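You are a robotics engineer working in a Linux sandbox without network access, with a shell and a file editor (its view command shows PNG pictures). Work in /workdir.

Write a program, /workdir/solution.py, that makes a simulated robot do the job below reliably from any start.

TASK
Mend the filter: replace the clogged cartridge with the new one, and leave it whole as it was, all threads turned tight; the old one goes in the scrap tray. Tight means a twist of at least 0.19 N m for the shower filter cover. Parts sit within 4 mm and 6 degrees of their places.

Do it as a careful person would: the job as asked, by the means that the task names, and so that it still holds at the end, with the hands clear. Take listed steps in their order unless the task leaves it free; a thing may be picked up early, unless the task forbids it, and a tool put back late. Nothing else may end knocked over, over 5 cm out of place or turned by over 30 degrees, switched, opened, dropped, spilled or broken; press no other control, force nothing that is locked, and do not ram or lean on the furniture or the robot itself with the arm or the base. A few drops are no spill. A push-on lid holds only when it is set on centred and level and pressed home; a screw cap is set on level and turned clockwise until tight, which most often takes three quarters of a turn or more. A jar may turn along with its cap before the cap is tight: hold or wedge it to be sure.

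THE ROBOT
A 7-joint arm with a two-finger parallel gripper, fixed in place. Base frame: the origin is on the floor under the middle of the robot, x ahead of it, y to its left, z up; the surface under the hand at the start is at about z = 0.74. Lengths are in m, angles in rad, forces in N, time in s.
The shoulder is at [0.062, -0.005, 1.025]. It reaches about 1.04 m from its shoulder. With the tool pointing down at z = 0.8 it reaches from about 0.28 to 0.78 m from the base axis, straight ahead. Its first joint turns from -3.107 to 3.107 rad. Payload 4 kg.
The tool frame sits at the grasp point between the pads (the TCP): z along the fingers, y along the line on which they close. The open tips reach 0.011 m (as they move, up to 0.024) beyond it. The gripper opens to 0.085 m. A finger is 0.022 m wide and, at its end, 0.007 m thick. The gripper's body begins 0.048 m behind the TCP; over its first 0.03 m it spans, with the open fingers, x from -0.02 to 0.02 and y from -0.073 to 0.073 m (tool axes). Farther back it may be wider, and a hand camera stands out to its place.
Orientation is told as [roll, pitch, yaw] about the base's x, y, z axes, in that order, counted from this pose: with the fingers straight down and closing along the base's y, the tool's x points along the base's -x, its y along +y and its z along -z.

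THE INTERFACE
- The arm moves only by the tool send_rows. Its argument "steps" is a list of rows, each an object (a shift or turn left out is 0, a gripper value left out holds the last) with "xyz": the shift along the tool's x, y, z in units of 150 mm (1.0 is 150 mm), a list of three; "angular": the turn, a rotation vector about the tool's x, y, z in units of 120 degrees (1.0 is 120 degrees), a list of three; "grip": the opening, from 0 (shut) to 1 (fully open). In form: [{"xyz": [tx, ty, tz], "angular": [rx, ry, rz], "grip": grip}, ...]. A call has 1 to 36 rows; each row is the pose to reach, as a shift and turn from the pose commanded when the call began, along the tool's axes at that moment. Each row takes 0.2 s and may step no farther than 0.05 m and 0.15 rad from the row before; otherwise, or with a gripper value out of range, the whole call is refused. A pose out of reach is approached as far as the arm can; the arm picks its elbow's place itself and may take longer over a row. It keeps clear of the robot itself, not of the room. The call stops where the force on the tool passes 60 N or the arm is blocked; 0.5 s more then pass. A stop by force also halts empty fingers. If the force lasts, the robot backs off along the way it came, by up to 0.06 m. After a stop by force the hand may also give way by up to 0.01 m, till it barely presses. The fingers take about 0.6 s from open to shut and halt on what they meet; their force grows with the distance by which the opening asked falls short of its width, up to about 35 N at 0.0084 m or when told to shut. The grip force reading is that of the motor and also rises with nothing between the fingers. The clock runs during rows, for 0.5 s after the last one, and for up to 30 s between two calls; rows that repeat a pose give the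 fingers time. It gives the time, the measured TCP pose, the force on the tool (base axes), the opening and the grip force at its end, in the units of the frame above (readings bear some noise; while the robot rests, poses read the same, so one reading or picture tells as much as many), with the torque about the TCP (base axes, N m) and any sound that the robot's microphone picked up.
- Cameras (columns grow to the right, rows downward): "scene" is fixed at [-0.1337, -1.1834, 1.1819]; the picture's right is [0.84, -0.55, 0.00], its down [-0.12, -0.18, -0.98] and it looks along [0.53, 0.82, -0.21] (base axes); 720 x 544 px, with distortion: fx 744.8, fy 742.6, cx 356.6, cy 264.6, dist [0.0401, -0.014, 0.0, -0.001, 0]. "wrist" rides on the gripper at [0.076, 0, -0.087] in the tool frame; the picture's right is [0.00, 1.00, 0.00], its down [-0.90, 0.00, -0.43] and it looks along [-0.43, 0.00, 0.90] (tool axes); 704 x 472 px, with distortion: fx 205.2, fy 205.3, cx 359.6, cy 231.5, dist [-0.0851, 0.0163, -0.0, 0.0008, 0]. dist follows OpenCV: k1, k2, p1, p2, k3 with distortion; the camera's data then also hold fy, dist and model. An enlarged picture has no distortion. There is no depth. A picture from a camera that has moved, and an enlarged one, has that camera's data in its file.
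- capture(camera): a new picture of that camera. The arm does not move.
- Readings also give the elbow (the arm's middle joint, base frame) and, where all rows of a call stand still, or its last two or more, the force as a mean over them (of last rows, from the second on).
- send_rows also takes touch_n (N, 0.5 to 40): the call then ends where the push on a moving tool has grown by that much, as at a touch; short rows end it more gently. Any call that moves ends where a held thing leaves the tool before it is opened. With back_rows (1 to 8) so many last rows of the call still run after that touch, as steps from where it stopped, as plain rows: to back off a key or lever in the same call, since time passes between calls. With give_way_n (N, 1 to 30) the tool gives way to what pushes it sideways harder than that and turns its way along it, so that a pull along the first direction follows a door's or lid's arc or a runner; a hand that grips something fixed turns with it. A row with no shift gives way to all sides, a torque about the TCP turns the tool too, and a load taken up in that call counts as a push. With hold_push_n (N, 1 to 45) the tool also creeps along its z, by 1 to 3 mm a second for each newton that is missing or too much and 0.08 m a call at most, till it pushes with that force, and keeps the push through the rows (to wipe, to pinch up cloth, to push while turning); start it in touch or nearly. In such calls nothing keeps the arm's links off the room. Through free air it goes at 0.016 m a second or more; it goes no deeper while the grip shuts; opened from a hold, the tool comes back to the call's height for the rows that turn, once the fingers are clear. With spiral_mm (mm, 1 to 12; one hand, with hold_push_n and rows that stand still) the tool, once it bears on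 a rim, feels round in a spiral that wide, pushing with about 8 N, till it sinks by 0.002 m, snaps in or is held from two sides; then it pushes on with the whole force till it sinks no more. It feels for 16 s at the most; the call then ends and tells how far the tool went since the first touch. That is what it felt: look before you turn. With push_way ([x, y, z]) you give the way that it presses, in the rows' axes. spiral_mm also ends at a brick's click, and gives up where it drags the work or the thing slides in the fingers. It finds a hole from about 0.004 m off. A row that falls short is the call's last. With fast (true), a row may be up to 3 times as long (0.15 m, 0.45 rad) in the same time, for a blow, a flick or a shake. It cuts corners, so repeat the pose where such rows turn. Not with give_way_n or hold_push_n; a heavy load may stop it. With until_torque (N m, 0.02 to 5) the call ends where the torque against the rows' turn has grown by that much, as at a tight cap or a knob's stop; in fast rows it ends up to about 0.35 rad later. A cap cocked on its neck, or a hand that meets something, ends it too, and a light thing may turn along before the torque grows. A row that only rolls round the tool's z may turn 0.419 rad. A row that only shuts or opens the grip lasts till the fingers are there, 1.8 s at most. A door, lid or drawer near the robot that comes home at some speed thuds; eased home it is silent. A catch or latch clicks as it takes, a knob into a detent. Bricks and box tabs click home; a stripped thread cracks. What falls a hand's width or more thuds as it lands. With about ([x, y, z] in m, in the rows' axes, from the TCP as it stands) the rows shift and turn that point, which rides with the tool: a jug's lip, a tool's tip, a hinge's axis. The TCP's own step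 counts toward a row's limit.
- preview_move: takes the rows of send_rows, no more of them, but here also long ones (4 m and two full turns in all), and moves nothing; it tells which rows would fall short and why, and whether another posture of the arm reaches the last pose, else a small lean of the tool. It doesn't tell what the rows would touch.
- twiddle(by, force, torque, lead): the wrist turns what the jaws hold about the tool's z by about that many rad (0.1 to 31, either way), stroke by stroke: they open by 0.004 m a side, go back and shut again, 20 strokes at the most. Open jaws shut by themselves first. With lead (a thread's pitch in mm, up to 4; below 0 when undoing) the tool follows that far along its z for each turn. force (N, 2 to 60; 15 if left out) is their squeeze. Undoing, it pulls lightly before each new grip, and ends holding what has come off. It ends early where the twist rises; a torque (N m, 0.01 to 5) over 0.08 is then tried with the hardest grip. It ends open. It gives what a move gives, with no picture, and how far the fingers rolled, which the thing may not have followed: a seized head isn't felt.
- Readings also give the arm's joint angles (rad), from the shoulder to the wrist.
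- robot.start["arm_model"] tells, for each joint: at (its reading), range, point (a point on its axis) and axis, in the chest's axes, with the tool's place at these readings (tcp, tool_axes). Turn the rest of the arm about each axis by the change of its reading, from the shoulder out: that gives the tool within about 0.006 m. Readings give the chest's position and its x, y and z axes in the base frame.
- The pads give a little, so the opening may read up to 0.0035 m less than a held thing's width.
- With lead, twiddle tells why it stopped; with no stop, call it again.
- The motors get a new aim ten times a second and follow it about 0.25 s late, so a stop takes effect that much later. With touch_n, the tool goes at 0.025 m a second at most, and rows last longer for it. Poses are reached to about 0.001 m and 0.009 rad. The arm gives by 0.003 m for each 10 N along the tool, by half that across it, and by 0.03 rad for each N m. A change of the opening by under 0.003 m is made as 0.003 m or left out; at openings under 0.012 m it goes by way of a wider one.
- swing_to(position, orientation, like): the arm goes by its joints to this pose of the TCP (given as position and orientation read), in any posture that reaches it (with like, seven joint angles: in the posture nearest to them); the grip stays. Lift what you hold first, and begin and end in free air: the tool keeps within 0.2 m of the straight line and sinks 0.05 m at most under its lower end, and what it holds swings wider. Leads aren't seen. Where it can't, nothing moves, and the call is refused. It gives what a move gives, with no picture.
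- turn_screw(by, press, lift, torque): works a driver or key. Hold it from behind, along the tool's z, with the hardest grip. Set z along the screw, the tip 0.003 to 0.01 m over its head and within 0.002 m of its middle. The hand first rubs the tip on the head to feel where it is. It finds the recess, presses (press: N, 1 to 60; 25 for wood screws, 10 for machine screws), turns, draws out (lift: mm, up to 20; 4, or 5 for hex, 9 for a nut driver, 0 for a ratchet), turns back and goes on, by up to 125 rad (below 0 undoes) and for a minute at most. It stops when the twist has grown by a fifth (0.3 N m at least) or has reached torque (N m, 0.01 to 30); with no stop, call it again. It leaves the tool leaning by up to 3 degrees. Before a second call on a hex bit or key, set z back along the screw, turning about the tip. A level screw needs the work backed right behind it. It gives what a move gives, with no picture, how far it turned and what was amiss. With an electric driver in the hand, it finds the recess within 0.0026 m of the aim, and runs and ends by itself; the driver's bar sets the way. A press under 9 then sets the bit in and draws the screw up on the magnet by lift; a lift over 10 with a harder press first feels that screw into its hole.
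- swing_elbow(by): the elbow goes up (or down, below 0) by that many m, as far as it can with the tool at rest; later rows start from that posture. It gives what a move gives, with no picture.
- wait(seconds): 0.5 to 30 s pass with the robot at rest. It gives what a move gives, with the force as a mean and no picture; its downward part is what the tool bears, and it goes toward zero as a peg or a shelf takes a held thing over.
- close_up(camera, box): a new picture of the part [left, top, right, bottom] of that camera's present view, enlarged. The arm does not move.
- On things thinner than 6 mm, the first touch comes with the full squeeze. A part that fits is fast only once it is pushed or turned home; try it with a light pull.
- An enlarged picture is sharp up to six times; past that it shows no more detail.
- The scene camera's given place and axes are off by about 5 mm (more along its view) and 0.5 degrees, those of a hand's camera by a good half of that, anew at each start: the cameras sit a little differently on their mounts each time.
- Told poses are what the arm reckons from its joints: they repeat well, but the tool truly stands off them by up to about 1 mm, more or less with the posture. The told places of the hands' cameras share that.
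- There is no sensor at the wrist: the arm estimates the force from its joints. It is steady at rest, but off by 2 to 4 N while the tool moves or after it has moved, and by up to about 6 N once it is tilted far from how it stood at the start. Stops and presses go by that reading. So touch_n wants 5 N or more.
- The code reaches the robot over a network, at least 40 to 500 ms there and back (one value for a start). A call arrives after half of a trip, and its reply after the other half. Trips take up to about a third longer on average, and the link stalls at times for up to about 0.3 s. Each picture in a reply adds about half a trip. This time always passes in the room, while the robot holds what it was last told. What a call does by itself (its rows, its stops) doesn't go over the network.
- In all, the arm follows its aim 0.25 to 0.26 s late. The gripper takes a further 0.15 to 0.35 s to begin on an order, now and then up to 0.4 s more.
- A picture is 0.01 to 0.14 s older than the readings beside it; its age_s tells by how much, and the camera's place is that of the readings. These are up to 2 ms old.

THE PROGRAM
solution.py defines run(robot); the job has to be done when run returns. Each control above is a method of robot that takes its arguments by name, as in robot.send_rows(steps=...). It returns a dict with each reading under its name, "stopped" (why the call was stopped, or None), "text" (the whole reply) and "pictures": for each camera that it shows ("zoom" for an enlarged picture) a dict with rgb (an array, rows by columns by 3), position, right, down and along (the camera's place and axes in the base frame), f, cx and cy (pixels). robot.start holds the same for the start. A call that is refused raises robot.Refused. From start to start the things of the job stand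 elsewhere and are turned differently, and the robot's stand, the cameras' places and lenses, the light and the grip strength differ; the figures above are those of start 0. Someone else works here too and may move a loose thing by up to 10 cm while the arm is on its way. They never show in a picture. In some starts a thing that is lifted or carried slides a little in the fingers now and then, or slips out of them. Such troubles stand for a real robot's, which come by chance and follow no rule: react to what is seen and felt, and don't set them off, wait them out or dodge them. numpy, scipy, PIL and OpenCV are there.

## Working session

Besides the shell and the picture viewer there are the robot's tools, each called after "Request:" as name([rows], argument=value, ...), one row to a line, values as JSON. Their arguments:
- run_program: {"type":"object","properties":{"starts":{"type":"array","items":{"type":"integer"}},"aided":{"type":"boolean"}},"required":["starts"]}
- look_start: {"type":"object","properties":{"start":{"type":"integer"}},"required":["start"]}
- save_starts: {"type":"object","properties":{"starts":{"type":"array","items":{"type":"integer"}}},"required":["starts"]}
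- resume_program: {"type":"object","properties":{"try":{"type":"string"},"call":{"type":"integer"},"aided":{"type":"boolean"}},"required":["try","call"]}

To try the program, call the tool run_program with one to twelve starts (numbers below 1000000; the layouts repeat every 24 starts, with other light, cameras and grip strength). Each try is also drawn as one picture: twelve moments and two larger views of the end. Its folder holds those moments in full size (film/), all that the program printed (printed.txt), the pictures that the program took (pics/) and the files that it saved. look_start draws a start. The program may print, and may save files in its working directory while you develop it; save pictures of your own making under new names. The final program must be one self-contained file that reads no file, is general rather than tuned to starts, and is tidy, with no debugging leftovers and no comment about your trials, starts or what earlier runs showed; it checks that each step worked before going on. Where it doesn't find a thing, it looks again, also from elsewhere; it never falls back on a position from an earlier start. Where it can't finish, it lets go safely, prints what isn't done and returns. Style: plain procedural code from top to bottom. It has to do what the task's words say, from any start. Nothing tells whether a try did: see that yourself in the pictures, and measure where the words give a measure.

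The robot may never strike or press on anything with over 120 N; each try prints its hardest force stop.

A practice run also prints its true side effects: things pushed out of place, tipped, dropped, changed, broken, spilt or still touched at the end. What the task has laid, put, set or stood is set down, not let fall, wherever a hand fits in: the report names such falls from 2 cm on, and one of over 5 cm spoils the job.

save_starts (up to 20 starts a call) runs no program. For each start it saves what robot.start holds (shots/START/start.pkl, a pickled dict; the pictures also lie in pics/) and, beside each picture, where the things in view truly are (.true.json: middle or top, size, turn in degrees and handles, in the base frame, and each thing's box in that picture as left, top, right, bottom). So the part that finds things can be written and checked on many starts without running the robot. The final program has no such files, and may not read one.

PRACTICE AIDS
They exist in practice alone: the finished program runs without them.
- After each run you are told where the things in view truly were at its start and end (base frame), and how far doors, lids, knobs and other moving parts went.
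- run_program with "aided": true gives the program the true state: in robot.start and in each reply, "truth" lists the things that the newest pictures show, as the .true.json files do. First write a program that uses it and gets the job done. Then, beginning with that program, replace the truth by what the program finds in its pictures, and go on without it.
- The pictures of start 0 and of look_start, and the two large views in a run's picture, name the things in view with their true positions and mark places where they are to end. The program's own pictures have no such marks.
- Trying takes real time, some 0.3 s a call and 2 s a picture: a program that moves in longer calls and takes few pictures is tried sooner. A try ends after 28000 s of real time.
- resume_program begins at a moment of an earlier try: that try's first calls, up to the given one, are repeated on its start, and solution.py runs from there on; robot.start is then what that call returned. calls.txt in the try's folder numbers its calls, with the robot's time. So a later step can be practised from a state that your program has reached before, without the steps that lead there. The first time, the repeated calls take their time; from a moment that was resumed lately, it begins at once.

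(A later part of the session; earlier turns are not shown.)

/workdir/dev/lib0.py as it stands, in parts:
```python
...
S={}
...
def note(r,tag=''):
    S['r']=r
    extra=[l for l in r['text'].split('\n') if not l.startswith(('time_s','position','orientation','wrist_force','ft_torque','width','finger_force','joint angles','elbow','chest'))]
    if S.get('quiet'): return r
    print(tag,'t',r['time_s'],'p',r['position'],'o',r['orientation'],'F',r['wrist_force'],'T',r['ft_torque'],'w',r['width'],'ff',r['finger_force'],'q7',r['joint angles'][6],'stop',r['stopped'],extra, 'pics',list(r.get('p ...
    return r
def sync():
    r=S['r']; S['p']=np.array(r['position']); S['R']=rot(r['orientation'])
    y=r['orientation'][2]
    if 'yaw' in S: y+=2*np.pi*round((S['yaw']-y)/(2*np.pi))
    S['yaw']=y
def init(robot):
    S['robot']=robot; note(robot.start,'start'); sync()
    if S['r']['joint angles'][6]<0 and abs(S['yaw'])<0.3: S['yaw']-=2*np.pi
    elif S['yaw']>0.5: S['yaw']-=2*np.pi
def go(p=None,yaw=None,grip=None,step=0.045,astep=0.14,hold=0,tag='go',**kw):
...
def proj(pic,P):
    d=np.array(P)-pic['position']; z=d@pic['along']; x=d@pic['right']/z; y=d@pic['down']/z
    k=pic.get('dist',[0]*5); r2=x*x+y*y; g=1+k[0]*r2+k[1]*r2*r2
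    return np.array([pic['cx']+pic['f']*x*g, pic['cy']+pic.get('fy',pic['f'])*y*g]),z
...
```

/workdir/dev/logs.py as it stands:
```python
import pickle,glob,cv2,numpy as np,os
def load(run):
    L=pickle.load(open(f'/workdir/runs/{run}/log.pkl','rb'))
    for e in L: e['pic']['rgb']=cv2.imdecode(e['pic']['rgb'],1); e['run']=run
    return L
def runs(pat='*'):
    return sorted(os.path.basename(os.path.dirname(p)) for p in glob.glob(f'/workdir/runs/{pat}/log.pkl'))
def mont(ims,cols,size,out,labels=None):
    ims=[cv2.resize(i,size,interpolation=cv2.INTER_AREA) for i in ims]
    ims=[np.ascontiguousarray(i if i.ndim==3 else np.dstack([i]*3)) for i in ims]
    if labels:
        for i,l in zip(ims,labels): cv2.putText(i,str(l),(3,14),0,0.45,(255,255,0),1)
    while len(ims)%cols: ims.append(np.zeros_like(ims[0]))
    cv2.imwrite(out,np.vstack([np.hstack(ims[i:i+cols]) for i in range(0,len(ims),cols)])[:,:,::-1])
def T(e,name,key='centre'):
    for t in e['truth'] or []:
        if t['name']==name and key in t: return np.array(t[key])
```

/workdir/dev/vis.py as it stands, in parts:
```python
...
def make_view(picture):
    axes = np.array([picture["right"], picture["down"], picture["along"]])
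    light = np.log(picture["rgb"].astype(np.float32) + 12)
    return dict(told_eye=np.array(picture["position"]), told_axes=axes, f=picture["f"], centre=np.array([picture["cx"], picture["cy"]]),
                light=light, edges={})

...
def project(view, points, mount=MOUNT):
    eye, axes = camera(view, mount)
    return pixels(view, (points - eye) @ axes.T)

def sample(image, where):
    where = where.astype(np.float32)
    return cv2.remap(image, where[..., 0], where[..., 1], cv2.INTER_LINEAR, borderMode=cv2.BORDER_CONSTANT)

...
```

```bash
cd /workdir && cat > /tmp/t7.py <<'E'
import sys,time; sys.path.insert(0,'/workdir/dev')
from logs import *; from vis import *
np.set_printoptions(precision=2,suppress=True,linewidth=220)
g=0.004; X,Y=np.meshgrid(np.arange(0.3,1.05,g),np.arange(-0.55,0.55,g),indexing='ij'); G=np.dstack([X,Y,0*X+BENCH]); ims=[]
def col(v,P):
    w=project(v,np.atleast_2d(P)[None]); l=sample(v['light'],w)[0]; l=l[l[:,0]>0]
    if not len(l): return np.full(2,np.nan)
    return np.median(np.c_[l[:,2]-l[:,0],l[:,1]-(l[:,0]+l[:,2])/2],0)
ring=lambda c,r,z: np.array([[c[0]+r*np.cos(a),c[1]+r*np.sin(a),z] for a in np.arange(0,6.28,0.3)])
for r in runs('019*'):
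    L=[e for e in load(r) if e['tag']=='survey']; V=[make_view(e['pic']) for e in L]
    c=[T(e,'shower filter cover') for e in L if T(e,'shower filter cover') is not None][0]; n=[T(e,'new cartridge') for e in L if T(e,'new cartridge') is not None][0]
    b=col(V[1],ring(c+[0,0.15,0],0.06,BENCH))
    print(r,'bench',b,'floor',col(V[1],ring(c+[-0.2,0.2,0],0.02,BENCH))-b,'wall',col(V[1],ring(c+[0.32,0.15,0],0.02,BENCH))-b,'tray',col(V[0],ring(c+[0,0.32,0],0.04,BENCH))-b,'blue',np.nanmedian([col(v,ring(n,0.014,0.799)) for v in V],0)-b,'cover',col(V[2],ring(c,0.026,0.845))-b,'leaf',col(V[3],ring(c+[0.12,-0.25,0],0.03,BENCH))-b)
    cool=[];green=[]
    for v in V:
        l=sample(cv2.GaussianBlur(v['light'],(0,0),1.5),project(v,G)); ok=l[...,0]>2.4
        cool.append(np.where(ok,l[...,2]-l[...,0]-b[0],np.nan)); green.append(np.where(ok,l[...,1]-(l[...,0]+l[...,2])/2-b[1],np.nan))
    cool=np.array(cool); green=np.array(green)
    wood=(cool<0.17).any(0); bench=((np.abs(cool)<0.17)&(green<0.04)).any(0)
    ims.append(np.dstack([wood*255,bench*255,np.isfinite(cool).any(0)*100]).astype(np.uint8)[::-1,::-1])
mont(ims,4,(412,282),'/tmp/m.png')
E
python3 /tmp/t7.py 2>&1 | grep -v Warn
```

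```text
019_start0 bench [-0.69  0.04] floor [0.27 0.  ] wall [0.33 0.02] tray [ 0.57 -0.02] blue [1.4  0.04] cover [0.4 0. ] leaf [ 0.45 -0.  ]
019_start1 bench [-0.64  0.03] floor [-0.07  0.08] wall [0.28 0.02] tray [ 0.54 -0.01] blue [1.51 0.09] cover [0.36 0.01] leaf [0.41 0.  ]
019_start10 bench [-0.65  0.02] floor [-0.03  0.07] wall [0.34 0.01] tray [ 0.57 -0.02] blue [1.36 0.04] cover [ 0.42 -0.  ] leaf [ 0.45 -0.01]
019_start12 bench [-0.6   0.05] floor [0.03 0.07] wall [0.34 0.  ] tray [ 0.56 -0.03] blue [1.42 0.06] cover [ 0.37 -0.  ] leaf [ 0.51 -0.01]
019_start14 bench [-0.58  0.02] floor [-0.06  0.08] wall [0.32 0.02] tray [ 0.58 -0.02] blue [1.44 0.06] cover [0.42 0.  ] leaf [ 0.44 -0.01]
019_start16 bench [-0.65  0.03] floor [ 0.48 -0.02] wall [0.33 0.02] tray [ 0.58 -0.02] blue [1.42 0.06] cover [0.4 0. ] leaf [ 0.45 -0.  ]
019_start18 bench [-0.61  0.03] floor [-0.05  0.07] wall [0.31 0.02] tray [ 0.56 -0.01] blue [1.52 0.08] cover [0.4  0.01] leaf [ 0.44 -0.  ]
019_start2 bench [-0.61  0.02] floor [-0.06  0.08] wall [0.33 0.02] tray [ 0.58 -0.01] blue [1.56 0.09] cover [0.4  0.01] leaf [ 0.46 -0.  ]
019_start3 bench [-0.63  0.03] floor [-0.05  0.07] wall [0.33 0.02] tray [ 0.58 -0.02] blue [1.45 0.06] cover [0.4  0.01] leaf [ 0.45 -0.  ]
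019_start4 bench [-0.63  0.04] floor [-0.04  0.06] wall [0.35 0.  ] tray [ 0.56 -0.03] blue [1.63 0.13] cover [0.39 0.  ] leaf [ 0.5  -0.01]
019_start5 bench [-0.61  0.02] floor [-0.07  0.08] wall [0.28 0.03] tray [ 0.54 -0.01] blue [1.37 0.05] cover [0.36 0.02] leaf [0.42 0.  ]
019_start8 bench [-0.6   0.03] floor [0.12 0.05] wall [nan nan] tray [ 0.56 -0.03] blue [1.37 0.05] cover [ 0.37 -0.  ] leaf [ 0.44 -0.02]
```

View /tmp/m.png

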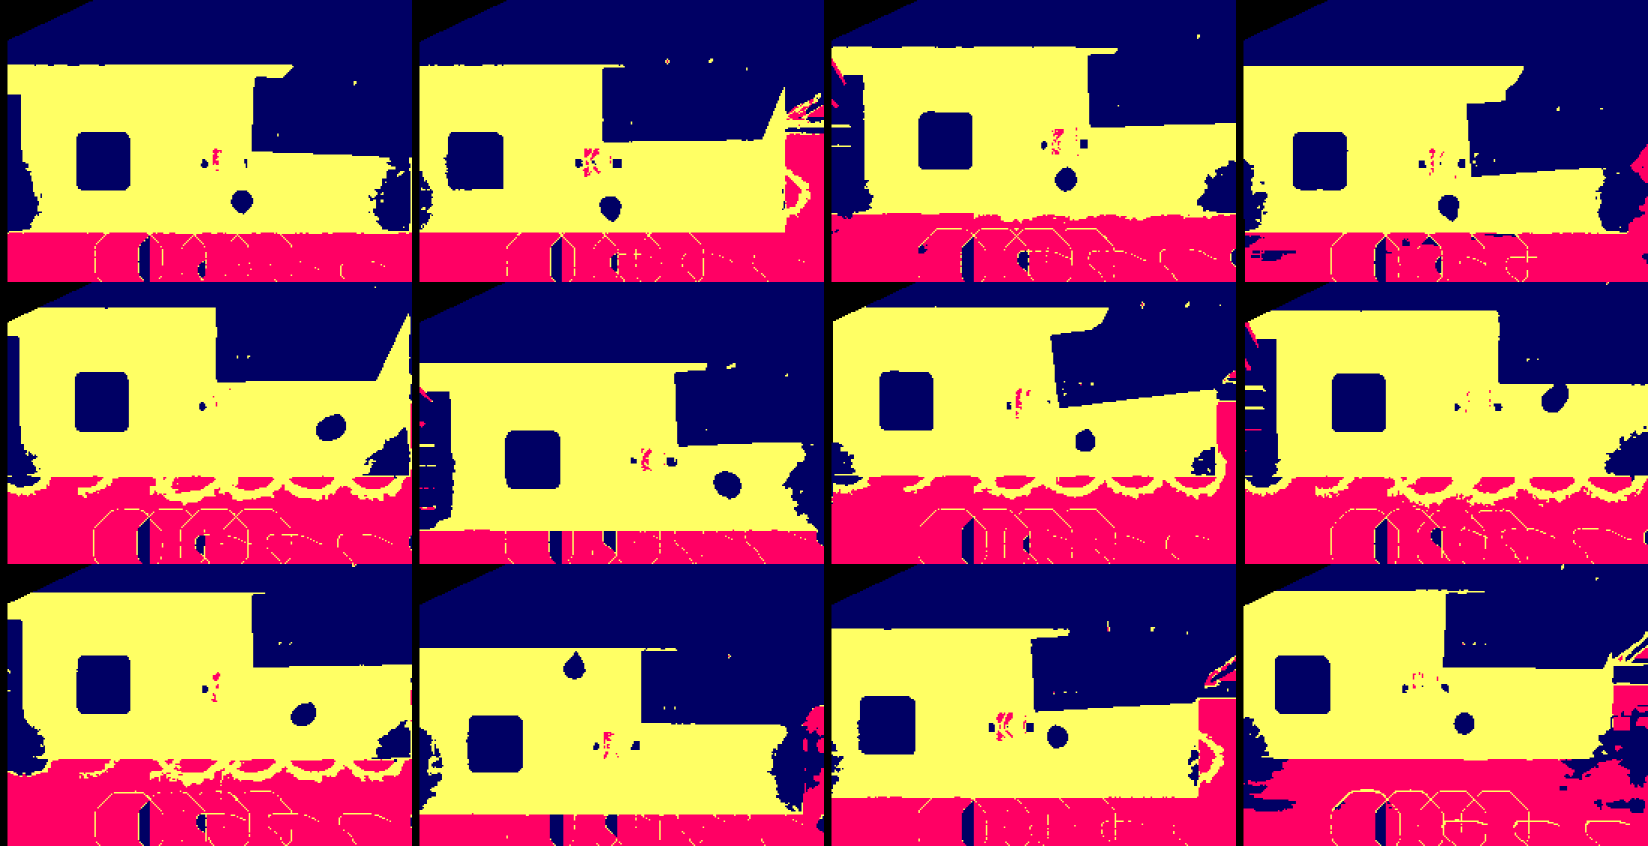

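```bash
cd /workdir && cat > dev/c2.py <<'E'
import cv2
LOG=[]; S['quiet']=1
def snap(tag,P,half):
    sc=S['robot'].start['pictures']['scene']; uv,z=proj(sc,P); h=half*sc['f']/z
    r=S['robot'].close_up(camera='scene',box=[int(uv[0]-h*1.3),max(0,int(uv[1]-h)),int(uv[0]+h*1.3),int(uv[1]+h)]); pic=dict(r['pictures']['zoom']); pic['rgb']=cv2.imencode('.png',pic['rgb'])[1]
    LOG.append(dict(tag=tag,pic=pic,p=S['r']['position'],o=S['r']['orientation'],w=S['r']['width'],truth=r.get('truth')))
def run(robot):
    init(robot)
    try:
        r=note(robot.swing_to(position=[0.5,0.0,1.11],orientation=[0,0,-np.pi/2],like=[0,0.5,0,1.1,0,1.5,1.57]),'swing'); S['yaw']=-np.pi/2; sync()
        P=np.array([0.5,-0.25,0.83]); e=robot.start['pictures']['scene']['position']; az=np.arctan2(P[1]-e[1],P[0]-e[0])
        go([0.45,-0.25,1.0],az-np.pi/2,grip=0.062/0.085); go(P); snap('x',P+[0,0,0.13],0.17)
        go(None,az-np.pi); snap('y',P+[0,0,0.13],0.17)
        r=robot.preview_move(steps=[{'xyz':[0,0,-0.3]},{'xyz':[0,3,-0.3]}]); print({k:v for k,v in r.items()})
        r=robot.preview_move(steps=[{'xyz':[0,0,-0.3]}]); print({k:v for k,v in r.items()})
        print([t for t in robot.capture(camera='scene')['truth'] if t['name']=='leaflet'])
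    finally: pickle.dump(LOG,open('log.pkl','wb'))
E
cat dev/lib0.py dev/c2.py > solution.py
```

```text
(no output)
```

Request:
run_program(starts=[0], aided=true)

```text
start 0: the program ran to its end; ended at 12 s after 9 calls; force stops 0; side effects: none; picture: runs/020_start0/film.png
truly, at the start (base frame, m): new cartridge middle [0.517, -0.099, 0.773], turned 66.0 degrees; shower filter cover middle [0.615, -0.05, 0.827], turned -90.0 degrees; scrap tray top [0.62, 0.27, 0.744], turned -90.0 degrees; scrap tray middle [0.62, 0.27, 0.755], turned -90.0 degrees
truly, at the end (base frame, m): new cartridge middle [0.517, -0.099, 0.773], turned 66.0 degrees; shower filter cover middle [0.615, -0.05, 0.827], turned -90.0 degrees; shower filter housing middle [0.615, -0.05, 0.772], turned -90.0 degrees; leaflet middle [0.738, -0.337, 0.873], turned -92.0 degrees
{'stopped': None, 'text': 'would fall short: row 2 (row 2: joint 4 at its end (1 is at the shoulder); short by 0.236 m and 0.0 rad; no clear posture reaches the last pose from here)', 'would fall short': 'row 2 (row 2: joint 4 at its end (1 is at the shoulder); short by 0.236 m and 0.0 rad; no clear posture reaches the last pose from here)', 'truth': [{'name': 'new cartridge', 'centre': [0.517, -0.099, 0.773], 'size': [0.054, 0.054, 0.067], 'yaw': 66.0, 'tilt': 0, 'foot_top_z': [0.74, 0.807]}, {'name': 'shower filter cover', 'centre': [0.615, -0.05, 0.827], 'size': [0.076, 0.074, 0.083], 'yaw': -90.0, 'tilt': 0, 'foot_top_z': [0.786, 0.869]}, {'name': 'scrap tray', 'top': [0.62, 0.27, 0.744], 'size': [0.134, 0.134], 'yaw': -90.0}, {'name': 'shower filter housing', 'centre': [0.615, -0.05, 0.772], 'size': [0.075, 0.073, 0.052], 'yaw': -90.0, 'tilt': 0, 'foot_top_z': [0.746, 0.798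]}, {'name': 'leaflet', 'centre': [0.738, -0.337, 0.873], 'size': [0.42, 0.193, 0.265], 'yaw': -92.0, 'tilt': 0, 'foot_top_z': [0.74, 1.005]}], 'pictures': {}}
{'stopped': None, 'text': 'every row is in reach', 'every row is in reach': '', 'truth': [{'name': 'new cartridge', 'centre': [0.517, -0.099, 0.773], 'size': [0.054, 0.054, 0.067], 'yaw': 66.0, 'tilt': 0, 'foot_top_z': [0.74, 0.807]}, {'name': 'shower filter cover', 'centre': [0.615, -0.05, 0.827], 'size': [0.076, 0.074, 0.083], 'yaw': -90.0, 'tilt': 0, 'foot_top_z': [0.786, 0.869]}, {'name': 'scrap tray', 'top': [0.62, 0.27, 0.744], 'size': [0.134, 0.134], 'yaw': -90.0}, {'name': 'shower filter housing', 'centre': [0.615, -0.05, 0.772], 'size': [0.075, 0.073, 0.052], 'yaw': -90.0, 'tilt': 0, 'foot_top_z': [0.746, 0.798]}, {'name': 'leaflet', 'centre': [0.738, -0.337, 0.873], 'size': [0.42, 0.193, 0.265], 'yaw': -92.0, 'tilt': 0, 'foot_top_z': [0.74, 1.005]}], 'pictures': {}}
[{'name': 'leaflet', 'centre': [0.738, -0.337, 0.873], 'size': [0.42, 0.193, 0.265], 'yaw': -92.0, 'tilt': 0, 'foot_top_z': [0.74, 1.005]}]
```

```bash
cd /workdir && ls && ls dev && cat dev/lib0.py && cat dev/logs.py
```

```text
dev
pics
runs
shots
solution.py
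start0
a1.py
c1.py
c2.py
e1.py
e2.py
e3.py
e4.py
e5.py
e6.py
e7.py
e8.py
e9.py
lib0.py
logs.py
mont.py
pr.sh
vis.py
import numpy as np, math, pickle
from scipy.spatial.transform import Rotation as Rot
R0=np.diag([-1.,1.,-1.])
S={}
def rot(o): return Rot.from_euler('xyz',o).as_matrix()@R0
def note(r,tag=''):
    S['r']=r
    extra=[l for l in r['text'].split('\n') if not l.startswith(('time_s','position','orientation','wrist_force','ft_torque','width','finger_force','joint angles','elbow','chest'))]
    if S.get('quiet'): return r
    print(tag,'t',r['time_s'],'p',r['position'],'o',r['orientation'],'F',r['wrist_force'],'T',r['ft_torque'],'w',r['width'],'ff',r['finger_force'],'q7',r['joint angles'][6],'stop',r['stopped'],extra, 'pics',list(r.get('pictures',{}).keys()))
    return r
def sync():
    r=S['r']; S['p']=np.array(r['position']); S['R']=rot(r['orientation'])
    y=r['orientation'][2]
    if 'yaw' in S: y+=2*np.pi*round((S['yaw']-y)/(2*np.pi))
    S['yaw']=y
def init(robot):
    S['robot']=robot; note(robot.start,'start'); sync()
    if S['r']['joint angles'][6]<0 and abs(S['yaw'])<0.3: S['yaw']-=2*np.pi
    elif S['yaw']>0.5: S['yaw']-=2*np.pi
def go(p=None,yaw=None,grip=None,step=0.045,astep=0.14,hold=0,tag='go',**kw):
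    p0,R_0,y0=S['p'],S['R'],S['yaw']
    p=p0 if p is None else np.array(p,float); yaw=y0 if yaw is None else yaw
    if abs(yaw-y0)>3.0:
        go((p0+p)/2,(yaw+y0)/2,grip,step,astep,tag=tag)
        return go(p,yaw,grip,step,astep,hold,tag,**kw)
    Rt=rot([0,0,yaw]); rv=Rot.from_matrix(R_0.T@Rt).as_rotvec(); d=R_0.T@(p-p0)
    n=max(1,math.ceil(np.linalg.norm(d)/step),math.ceil(np.linalg.norm(rv)/astep))
    n=min(n,36-hold)
    rows=[]
    for i in list(range(1,n+1))+[n]*hold:
        row={'xyz':list(d*i/n/0.15),'angular':list(rv*i/n/(2*np.pi/3))}
        if grip is not None: row['grip']=grip
        rows.append(row)
    r=note(S['robot'].send_rows(steps=rows,**kw),tag)
    S['yaw']=yaw
    if r['stopped']: sync()
    else: S['p']=p; S['R']=Rt
    return r
def grip(w,tag='grip'):
    return note(S['robot'].send_rows(steps=[{'grip':min(1,w/0.085)}]),tag)
def truth(name,r=None):
    for t in (r or S['r']).get('truth',[]):
        if t['name']==name and 'centre' in t: return t
def cap(c='wrist'):
    r=S['robot'].capture(camera=c); return r
def proj(pic,P):
    d=np.array(P)-pic['position']; z=d@pic['along']; x=d@pic['right']/z; y=d@pic['down']/z
    k=pic.get('dist',[0]*5); r2=x*x+y*y; g=1+k[0]*r2+k[1]*r2*r2
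    return np.array([pic['cx']+pic['f']*x*g, pic['cy']+pic.get('fy',pic['f'])*y*g]),z
def zoom(c,P,half,pic=None):
    pic=pic or cap(c)['pictures'][c]
    uv,z=proj(pic,P); h=half*pic['f']/z
    H,W=pic['rgb'].shape[:2]
    b=[uv[0]-h*W/H,uv[1]-h,uv[0]+h*W/H,uv[1]+h]
    r=S['robot'].close_up(camera=c,box=[int(max(0,b[0])),int(max(0,b[1])),int(min(W,b[2])),int(min(H,b[3]))])
    return r
def short(r):
    return [(t['name'],t['centre'],t['size'],t['foot_top_z'],t['yaw'],t['tilt']) for t in r.get('truth',[]) if 'centre' in t and 'tray' not in t['name'] and 'leaf' not in t['name']]
def goR(p,Rt,grip=None,step=0.02,astep=0.05,hold=0,tag='goR',**kw):
    p0,R_0=S['p'],S['R']; p=np.array(p,float)
    rv=Rot.from_matrix(R_0.T@Rt).as_rotvec(); d=R_0.T@(p-p0)
    n=min(36-hold,max(1,math.ceil(np.linalg.norm(d)/step),math.ceil(np.linalg.norm(rv)/astep)))
    rows=[]
    for i in list(range(1,n+1))+[n]*hold:
        row={'xyz':list(d*i/n/0.15),'angular':list(rv*i/n/(2*np.pi/3))}
        if grip is not None: row['grip']=grip
        rows.append(row)
    r=note(S['robot'].send_rows(steps=rows,**kw),tag)
    if r['stopped']: sync()
    else: S['p']=p; S['R']=Rt
    return r
def tr(tag):
    r=cap('scene'); print('   ',tag,[(s[0][:7],s[1],s[4],s[5]) for s in short(r) if s[0][:3] in('sed','clo') or 'hous' in s[0]])
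def tra(tag):
    r=cap('scene'); print('   ',tag,[(s[0][:7]+s[0][-3:],s[1],s[4],s[5]) for s in short(r)]); return r
import pickle,glob,cv2,numpy as np,os
def load(run):
    L=pickle.load(open(f'/workdir/runs/{run}/log.pkl','rb'))
    for e in L: e['pic']['rgb']=cv2.imdecode(e['pic']['rgb'],1); e['run']=run
    return L
def runs(pat='*'):
    return sorted(os.path.basename(os.path.dirname(p)) for p in glob.glob(f'/workdir/runs/{pat}/log.pkl'))
def mont(ims,cols,size,out,labels=None):
    ims=[cv2.resize(i,size,interpolation=cv2.INTER_AREA) for i in ims]
    ims=[np.ascontiguousarray(i if i.ndim==3 else np.dstack([i]*3)) for i in ims]
    if labels:
        for i,l in zip(ims,labels): cv2.putText(i,str(l),(3,14),0,0.45,(255,255,0),1)
    while len(ims)%cols: ims.append(np.zeros_like(ims[0]))
    cv2.imwrite(out,np.vstack([np.hstack(ims[i:i+cols]) for i in range(0,len(ims),cols)])[:,:,::-1])
def T(e,name,key='centre'):
    for t in e['truth'] or []:
        if t['name']==name and key in t: return np.array(t[key])
```

```bash
cd /workdir && cat dev/vis.py && cat dev/a1.py
```

```text
import itertools, math, cv2, numpy as np
from scipy.optimize import least_squares
from scipy.spatial.transform import Rotation
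UP = np.array([0.0, 0.0, 1.0])
UPRIGHT = np.eye(3)
BENCH = 0.74
def rim(radius, height, face=0, wall=1, flutes=0.0, squareness=2):
    """Points, tangents and the normals of the two faces that meet along a closed edge."""
    angle = np.linspace(0, 2 * np.pi, round(2 * np.pi * radius / 0.001), endpoint=False)
    out = np.stack([np.cos(angle), np.sin(angle), 0 * angle], 1)
    size = (radius + flutes * np.cos(12 * angle)) / np.linalg.norm(out, squareness, axis=1)
    points = out * size[:, None] + height * UP
    return np.stack([points, np.roll(points, -1, 0) - np.roll(points, 1, 0), wall * out, 0 * out + face * UP], 1)
def cover(r0=0.0212,a0=0.0007,r1=0.010,a1=0.0004,R=0.037,hs=-0.038,ro=0.015,H=0.083,blur=0.0004):
    return dict(name="cover", radius=0.037, height=0.083, blur=blur,
    rims=np.concatenate([rim(r0, 0, 1, flutes=a0), rim(r1, 0, 1, 0, flutes=a1), rim(R, -H, -1)]),
    wall=(R, hs, -H), shoulder=ro)
def cart(R=0.0268,h1=-0.008,h2=-0.051,H=0.059,rs=0.005):
    return dict(name="new cartridge", radius=0.027, height=0.059,
    rims=np.concatenate([rim(R,0,1),rim(R,h1),rim(R,h2),rim(R,-H,-1)]), wall=(R, 0.0, -H))
def pad(R=0.0235,r=0.006,H=0.01):
    return dict(name="pad", radius=0.0235, height=0.01, rims=np.concatenate([rim(R,0,1),rim(R,-H,-1),rim(r,0,1,0)]))
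COVER=cover(); NEW=cart(); PAD=pad()

def make_view(picture):
    axes = np.array([picture["right"], picture["down"], picture["along"]])
    light = np.log(picture["rgb"].astype(np.float32) + 12)
    return dict(told_eye=np.array(picture["position"]), told_axes=axes, f=picture["f"], centre=np.array([picture["cx"], picture["cy"]]),
                light=light, edges={})

MOUNT = np.zeros(6)
def camera(view, mount=MOUNT):
    return view["told_eye"] + mount[:3] @ view["told_axes"], Rotation.from_rotvec(mount[3:]).as_matrix() @ view["told_axes"]

def pixels(view, rays):
    return rays[..., :2] / np.maximum(rays[..., 2:], 1e-3) * view["f"] + view["centre"]

def project(view, points, mount=MOUNT):
    eye, axes = camera(view, mount)
    return pixels(view, (points - eye) @ axes.T)

def sample(image, where):
    where = where.astype(np.float32)
    return cv2.remap(image, where[..., 0], where[..., 1], cv2.INTER_LINEAR, borderMode=cv2.BORDER_CONSTANT)

def edge_field(view, blur):
    """Edge strength (0 to 1) and doubled edge direction, at a blur given in pixels."""
    blur = max(1.0, 2 ** (round(2 * math.log2(blur)) / 2))
    if blur not in view["edges"]:
        smooth = cv2.GaussianBlur(view["light"], (0, 0), blur)
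        gx, gy = (cv2.Sobel(smooth, -1, *way, scale=blur / 8) for way in ((1, 0), (0, 1)))
        field = np.dstack([(gx * gx - gy * gy).mean(2), (2 * gx * gy).mean(2)])
        peak = cv2.dilate(np.hypot(field[..., 0], field[..., 1]), np.ones((2 * round(1.5 * blur) + 1,) * 2, np.uint8))
        view["edges"][blur] = field / (peak + 0.03 ** 2)[..., None]
    return view["edges"][blur]

def outline(part, eyes, stride):
    """The part's edges as seen from eyes given in its own frame: rays, tangents and which of them show."""
    points, tangents, wall, face = part["rims"][::stride].transpose(1, 0, 2)
    rays = points - eyes[:, None]
    pieces = [(rays, tangents, ((rays * wall).sum(2) < 0) | ((rays * face).sum(2) < 0))]
    if "wall" in part:
        radius, high, low = part["wall"]
        heights = np.arange(low, high, 0.001 * stride)[:, None] * UP
        apart = np.hypot(eyes[:, :1], eyes[:, 1:2]) + 1e-6
        for side in (-1, 1):
            angle = np.arctan2(eyes[:, 1:2], eyes[:, :1]) + side * np.arccos(np.minimum(radius / apart, 1))
            rays = radius * np.dstack([np.cos(angle), np.sin(angle), 0 * angle]) + heights - eyes[:, None]
            pieces.append((rays, UP, np.broadcast_to(apart > 1.5 * radius, rays.shape[:2])))
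    if "shoulder" in part:
        points, tangents, out, _ = rim(radius, high)[::stride].transpose(1, 0, 2)
        to_eye = eyes[:, None] - (points - part["shoulder"] * out)
        across, above = (to_eye * out).sum(2), to_eye[..., 2]
        slope = np.arctan2(above, across) - np.arccos(np.minimum(part["shoulder"] / np.hypot(across, above), 1))
        normals = np.cos(slope)[..., None] * out + np.sin(slope)[..., None] * UP
        pieces.append((part["shoulder"] * normals - to_eye, tangents, (slope > 0) & (slope < 0.6)))
    return [np.concatenate(piece, 1) for piece in zip(*[(rays, np.cross(tangents, rays), seen) for rays, tangents, seen in pieces])]

def match(part, views, tops, turns, blur):
    tops = np.atleast_2d(tops)
    turns = np.broadcast_to(turns, (len(tops), 3, 3))
    if len(tops) > 2000:
        return np.concatenate([match(part, views, tops[i:i + 2000], turns[i:i + 2000], blur) for i in range(0, len(tops), 2000)])
    total, count = 0, 0
    for view in views:
        eye, axes = camera(view)
        rays, normals, seen = outline(part, ((eye - tops)[:, None] @ turns)[:, 0], math.ceil(blur / 0.0004))
        to_camera = (axes @ turns).transpose(0, 2, 1)
        where, normals = pixels(view, rays @ to_camera), normals @ to_camera
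        height, width = view["light"].shape[:2]
        share = (seen & (where > 0).all(2) & (where < (width, height)).all(2)) / np.maximum(seen.sum(1, keepdims=True),1)
        field = sample(edge_field(view, blur * view["f"] / np.linalg.norm(tops.mean(0) - eye)), where)
        x, y = normals[..., 0], normals[..., 1]
        total += ((field[..., 0] * (x * x - y * y) + field[..., 1] * 2 * x * y) / (x * x + y * y + 1e-30) * share).sum(1)
        count += share.sum(1)
    return total / np.maximum(count, min(len(views), 1.5))

LEVEL = np.eye(6)[[0,1,5]]
def square(centre, half, step):
    offsets = np.arange(-round(half / step), round(half / step) + 1) * step
    return centre + np.array([(x, y, 0) for x in offsets for y in offsets])

def refine(part, views, top, turn, freedoms, step=0.002):
    moves = np.array(list(itertools.product((0, -1, 1), repeat=len(freedoms)))) @ freedoms
    for _ in range(60):
        turns = Rotation.from_rotvec(moves[:, 3:] * step / 0.025).as_matrix() @ turn
        tops = top + moves[:, :3] * step
        scores = match(part, views, tops, turns, max(step * 0.75, part.get("blur", 0.0004)))
        best = scores.argmax()
        top, turn = tops[best], turns[best]
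        if best == 0:
            step /= 2
            if step < 0.0001:
                break
    return top, turn, scores[best]

def spin(a): return Rotation.from_rotvec(a*UP).as_matrix()
def locate(part, views, guess, half=0.016):
    tops = square(guess, half, 0.002); out=[]
    for a in (np.radians([0,10,20]) if "shoulder" in part else [0]):
        out.append(refine(part, views, tops[match(part, views, tops, spin(a), 0.0015).argmax()], spin(a), LEVEL if "shoulder" in part else LEVEL[:2], 0.001))
    return max(out,key=lambda o:o[2])

def calibrate(part, views, top):
    for half in (0.016, 0.006):
        marks = [project(view, locate(part, [view], top, half)[0]) for view in views]
        def misfit(x):
            point = np.array([x[6], x[7], top[2]])
            errors = [(project(view, point, x[:6]) - mark) / view["f"] * np.linalg.norm(point - view["told_eye"]) / 0.0003
                      for view, mark in zip(views, marks)]
            return np.concatenate(errors + [x[:3] / 0.003, x[3:6] / 0.005])
        fit = least_squares(misfit, np.r_[MOUNT, top[:2]], loss="soft_l1", x_scale=0.001)
        MOUNT[:] = fit.x[:6]
        top = np.r_[fit.x[6:], top[2]]
    return top, fit.fun[:-6] * 0.3

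def draw(part, view, top, turn, rgb):
    im = rgb.copy(); eye,axes=camera(view)
    rays, n, s = outline(part, ((eye-top)@turn)[None], 2)
    w=pixels(view,rays[0]@turn.T@axes.T)
    for p in w[s[0]]: cv2.circle(im, (int(p[0]*16), int(p[1]*16)), 24, (0, 255, 0), -1, cv2.LINE_AA, 4)
    return im
import time
LOG=[]
def tt(name,r=None):
    t=truth(name,r); return None if t is None else np.array(t['centre'])
def campic():
    r=S['r']; R=rot(r['orientation']); p=np.array(r['position'])
    return dict(position=p+R@[0.0763,0,-0.087],right=R@[0,1,0],down=R@[-0.902,0,-0.4318],along=R@[-0.4318,0,0.902],f=205.2,cx=359.6,cy=231.5,dist=[-0.0851,0.0163],rgb=np.zeros((472,704)))
def shot(tag,P=None,half=0.05,c='wrist'):
    if P is None: r=cap(c); pic=r['pictures'][c]
    else: r=zoom(c,P,half,campic()); pic=r['pictures']['zoom']
    import cv2
    pic=dict(pic); pic['rgb']=cv2.imencode('.png',pic['rgb'])[1]
    r=dict(S['r'],truth=r.get('truth',[]))
    LOG.append(dict(tag=tag,pic=pic,p=r['position'],o=r['orientation'],w=r['width'],truth=r.get('truth')))
    S['r']=r
    return r
def inhand(name,tag,r=None):
    r=r or S['r']; t=truth(name,r)
    if t is None: print('   INHAND',tag,name,'unseen'); return
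    R=rot(r['orientation']); d=R.T@(np.array(t['centre'])-r['position'])
    print('   INHAND',tag,name,np.round(d*1000,1),'tilt',t['tilt'],'yaw',t['yaw'],'at',t['centre'],'w',r['width'])
    return np.array(t['centre'])-r['position']
class Lost(Exception): pass
def carry(name,p,yaw=None,**kw):
    r=go(p,yaw,**kw); inhand(name,'carry')
    if r['stopped'] and 'force on the tool changed' not in r['stopped']:
        note(S['robot'].wait(seconds=2)); r=shot('lost'); print(short(r)); r=shot('lost',c='scene'); print(short(r)); raise Lost
    return r
def reach(p,L=0.725):
    p=np.array(p,float); d=p[:2]-[0.06,0]; m=math.sqrt(L*L-(p[2]+0.31-1.025)**2); n=np.linalg.norm(d)
    if n>m: p[:2]=[0.06,0]+d*m/n
    return p
def camover(P,yaw,z):
    return reach([P[0]+0.076*math.cos(yaw),P[1]+0.076*math.sin(yaw),z])
def pick(name,ztop,zg,w,yaw):
    for k in range(3):
        c=tt(name,shot('wide '+name))
        if c is None: c=tt(name,cap('scene'))
        if np.linalg.norm(c[:2]-S['p'][:2])<0.002 and k: break
        if k: print('   MOVED',name,c)
        go(reach([c[0],c[1],0.92]),yaw,grip=w/0.085); go(reach([c[0],c[1],zg+0.05],0.733),hold=1)
    shot('pre '+name,[c[0],c[1],ztop])
    go([c[0],c[1],zg],step=0.02); grip(0); inhand(name,'gripped')
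def job(robot):
    init(robot)
    go([0.5,0.0,1.12],-np.pi/2,grip=1); r=shot('survey'); shot('scene',c='scene')
    c=tt('shower filter cover')
    go([0.5,0.22,1.12]); shot('survey')
    go([0.5,-0.25,1.12]); r=shot('survey')
    n=tt('new cartridge',cap('scene'))
    for yaw,z,over in ((-30,0.92,1),(-90,0.9,0),(-150,0.9,0),(-90,0.95,1),(-30,0.9,0)):
        y=np.radians(yaw)
        go(camover(c,y,z+0.03) if over else [c[0],c[1],z+0.03],y,hold=1); shot('cover',[c[0],c[1],0.86],0.055)
    shot('wide cover')
    go([c[0],c[1],0.93],np.radians(-150),grip=0.056/0.085); z=0.873
    go([c[0],c[1],z],step=0.02)
    for k in range(10):
        grip(0); z=min(z+0.00067,0.8795)
        go([c[0],c[1],z],np.radians(-30),astep=0.14,tag='undo')
        if k==9: break
        grip(0.055); go(None,np.radians(-150))
    N='shower filter cover'
    shot('hand '+N,S['p']+[0,0,-0.015],0.05); inhand(N,'gripped')
    carry(N,[c[0],c[1],z+0.012],step=0.003); carry(N,[c[0],c[1],0.945],step=0.015)
    cands=[c[:2]+d for d in ([-0.07,0.13],[0.06,0.13],[-0.1,0.17],[0.0,0.16])]
    n=tt('new cartridge',cap('scene'))
    s=[q for q in cands if np.linalg.norm(q-n[:2])>0.13][0]
    carry(N,[s[0],s[1],0.945],-np.pi/2,step=0.02); carry(N,[s[0],s[1],0.84],step=0.02)
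    shot('hand '+N,S['p']+[0,0,-0.015],0.05)
    carry(N,[s[0],s[1],0.81],step=0.004,touch_n=5); grip(0.06); go([s[0],s[1],0.92])
    N='sediment pad'
    go(camover(c,-np.pi/2,0.92),hold=1); shot('top pad',[c[0],c[1],0.83])
    pick(N,0.841,0.855,0.062,-np.pi/2)
    go(S['p']+[0,0,-0.007],step=0.002,hold=1)
    p0=S['p'].copy(); Rb=S['R'].copy(); piv=np.array([p0[0]-0.023,p0[1],0.831-0.007])
    for a in (5,10,15,20):
        Q=Rot.from_rotvec([0,-np.radians(a),0]).as_matrix()
        goR(piv+Q@(p0-piv)+[0.003*min(1,a/10),0,0],Q@Rb,astep=0.02,tag='pry'); print('   ',[(s_[0][:5],s_[1],s_[5]) for s_ in short(S['r']) if 'new' not in s_[0] and 'cover' not in s_[0]])
    goR(S['p']+[0,0,0.018],S['R'],step=0.003,tag='off')
    go([c[0],c[1],0.885]); r=shot('hand '+N,S['p']+[0,0,-0.015],0.05); inhand(N,'off'); print('   PRY',tt('clogged cartridge'),tt('shower filter housing'))
    if tt('clogged cartridge')[2]>0.81: raise Lost
    s2=[q for q in (c[:2]+d for d in ([0.04,0.17],[0.06,0.1],[-0.11,0.0],[-0.11,0.07],[0.1,0.16])) if np.linalg.norm(q-n[:2])>0.11 and np.linalg.norm(q-s)>0.11 and np.linalg.norm(q-[0.06,0])<0.7][0]
    carry(N,[s2[0],s2[1],0.885],step=0.02); carry(N,[s2[0],s2[1],0.775],step=0.02); carry(N,[s2[0],s2[1],0.755],step=0.004,touch_n=5); grip(0.06); go([s2[0],s2[1],0.9])
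    N='clogged cartridge'
    go(camover(c,-np.pi/2,0.9),hold=1); shot('top old',[c[0],c[1],0.83])
    pick(N,0.831,0.826,0.07,-np.pi/2)
    carry(N,S['p']+[0,0,0.035],step=0.007); carry(N,[c[0],c[1],0.895],step=0.02); shot('hand '+N,S['p'],0.055)
    t=tt('scrap tray',cap('scene')); t=c+[0.005,0.32,0] if t is None else t
    t=t+[-0.03,-0.03,0]
    carry(N,reach([t[0],t[1],0.895]),step=0.02); carry(N,[t[0],t[1],0.81],step=0.02); carry(N,[t[0],t[1],0.785],step=0.004,touch_n=5); grip(0.07); go(reach([t[0],t[1],0.9]))
    shot('wide tray')
    go(camover(c,-np.pi/2,0.9),hold=1); shot('top housing',[c[0],c[1],0.79])
    go([c[0],c[1],0.9],hold=1); shot('pre housing',[c[0],c[1],0.79])
    N='new cartridge'
    n=tt(N,cap('scene')); az=math.atan2(n[1],n[0]-0.06); d=math.atan2(n[1]-c[1],n[0]-c[0])
    yaw=max(np.radians([-90,-75,-60,-45]),key=lambda y:abs(math.cos(y-d)))
    go(camover(n,yaw,0.9),yaw,hold=1); shot('top new',[n[0],n[1],0.799])
    pick(N,0.799,0.794,0.07,yaw)
    carry(N,reach(S['p']+[0,0,0.05],0.733),step=0.015); carry(N,reach(S['p']+[0,0,0.04]),step=0.02)
    carry(N,[c[0],c[1],0.885],-np.pi/2,step=0.02); shot('hand '+N,S['p'],0.055)
    d=inhand(N,'over'); q=c[:2]-d[:2]
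    carry(N,[q[0],q[1],0.86],step=0.01); carry(N,[q[0],q[1],0.815],step=0.004,touch_n=5); grip(0.07); go([c[0],c[1],0.9])
    shot('pre newin',[c[0],c[1],0.83]); print('   IN',tt(N))
    N='sediment pad'
    pick(N,0.75,0.763,0.064,-np.pi/2)
    carry(N,S['p']+[0,0,0.115],step=0.02); c2=tt('new cartridge',cap('scene')); carry(N,[c2[0],c2[1],0.878],step=0.02); shot('hand '+N,S['p']+[0,0,-0.015],0.05)
    d=inhand(N,'over'); q=c2[:2]-d[:2]
    carry(N,[q[0],q[1],0.868],step=0.01); carry(N,[q[0],q[1],0.845],step=0.003,touch_n=8); go(S['p']+[0,0,-0.008],step=0.002,hold=1); go(S['p']+[0,0,0.008]); grip(0.06); go([c[0],c[1],0.92])
    shot('pre padon',[c[0],c[1],0.83]); print('   ON',tt(N))
    N='shower filter cover'
    pick(N,0.823,0.827,0.06,-np.pi/2)
    carry(N,S['p']+[0,0,0.118],step=0.02); carry(N,[c[0],c[1],0.945],np.radians(-30),step=0.02); shot('hand '+N,S['p']+[0,0,-0.015],0.05)
    d=inhand(N,'over'); q=c[:2]-d[:2]
    carry(N,[q[0],q[1],0.895],step=0.01); carry(N,[q[0],q[1],0.865],step=0.004,touch_n=5)
    z=S['p'][2]
    for k in range(12):
        z-=0.00067
        r=go([c[0],c[1],z-0.001],np.radians(-150),until_torque=0.6,tag='turn'); print('   TURN',k,[(s_[1],s_[4],s_[5]) for s_ in short(r) if 'shower' in s_[0]])
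        if r['stopped']: break
        grip(0.055); go([c[0],c[1],z],np.radians(-30)); grip(0)
    grip(0.06); go([c[0],c[1],0.93],-np.pi/2); shot('cover end',[c[0],c[1],0.86],0.055)
def run(robot):
    t=time.time()
    try: job(robot)
    except Lost: print('LOST')
    finally:
        pickle.dump(LOG,open('log.pkl','wb')); print('real',time.time()-t)
```

```bash
cd /workdir && cat > /tmp/v.py <<'E'
import sys; sys.path.insert(0,'dev')
from logs import *
L=load('020_start0')
print([(e['tag'],e['p'],e['o'],e['w'],e['pic']['rgb'].shape) for e in L])
mont([e['pic']['rgb'] for e in L if e['tag'] in 'xy'],2,(720,544),'/tmp/m.png')
for e in L: print({k:v for k,v in e['pic'].items() if k!='rgb'})
E
python /tmp/v.py; ls runs | tail -30; nproc
```

```text
[('x', [0.4986, -0.2492, 0.8284], [0.0, 0.005, -0.599], 0.0625, (546, 720, 3)), ('y', [0.4992, -0.2496, 0.8292], [-0.005, 0.0, -2.171], 0.0625, (546, 720, 3))]
{'position': array([-0.1337, -1.1834,  1.1819]), 'right': array([ 0.8377, -0.5462,  0.    ]), 'down': array([-0.1151, -0.1765, -0.9776]), 'along': array([ 0.5339,  0.8189, -0.2107]), 'f': 1846.5, 'cx': 326.6, 'cy': 306.9, 'age_s': 0.111}
{'position': array([-0.1337, -1.1834,  1.1819]), 'right': array([ 0.8377, -0.5462,  0.    ]), 'down': array([-0.1151, -0.1765, -0.9776]), 'along': array([ 0.5339,  0.8189, -0.2107]), 'f': 1846.5, 'cx': 326.6, 'cy': 306.9, 'age_s': 0.092}
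010_start0
011_start0
012_start0
013_start0
014_start0
015_start0
016_start1
016_start10
017_start1
018_start10
018_start18
018_start2
018_start3
018_start4
018_start5
018_start6
018_start7
019_start0
019_start1
019_start10
019_start12
019_start14
019_start16
019_start18
019_start2
019_start3
019_start4
019_start5
019_start8
020_start0
2
```

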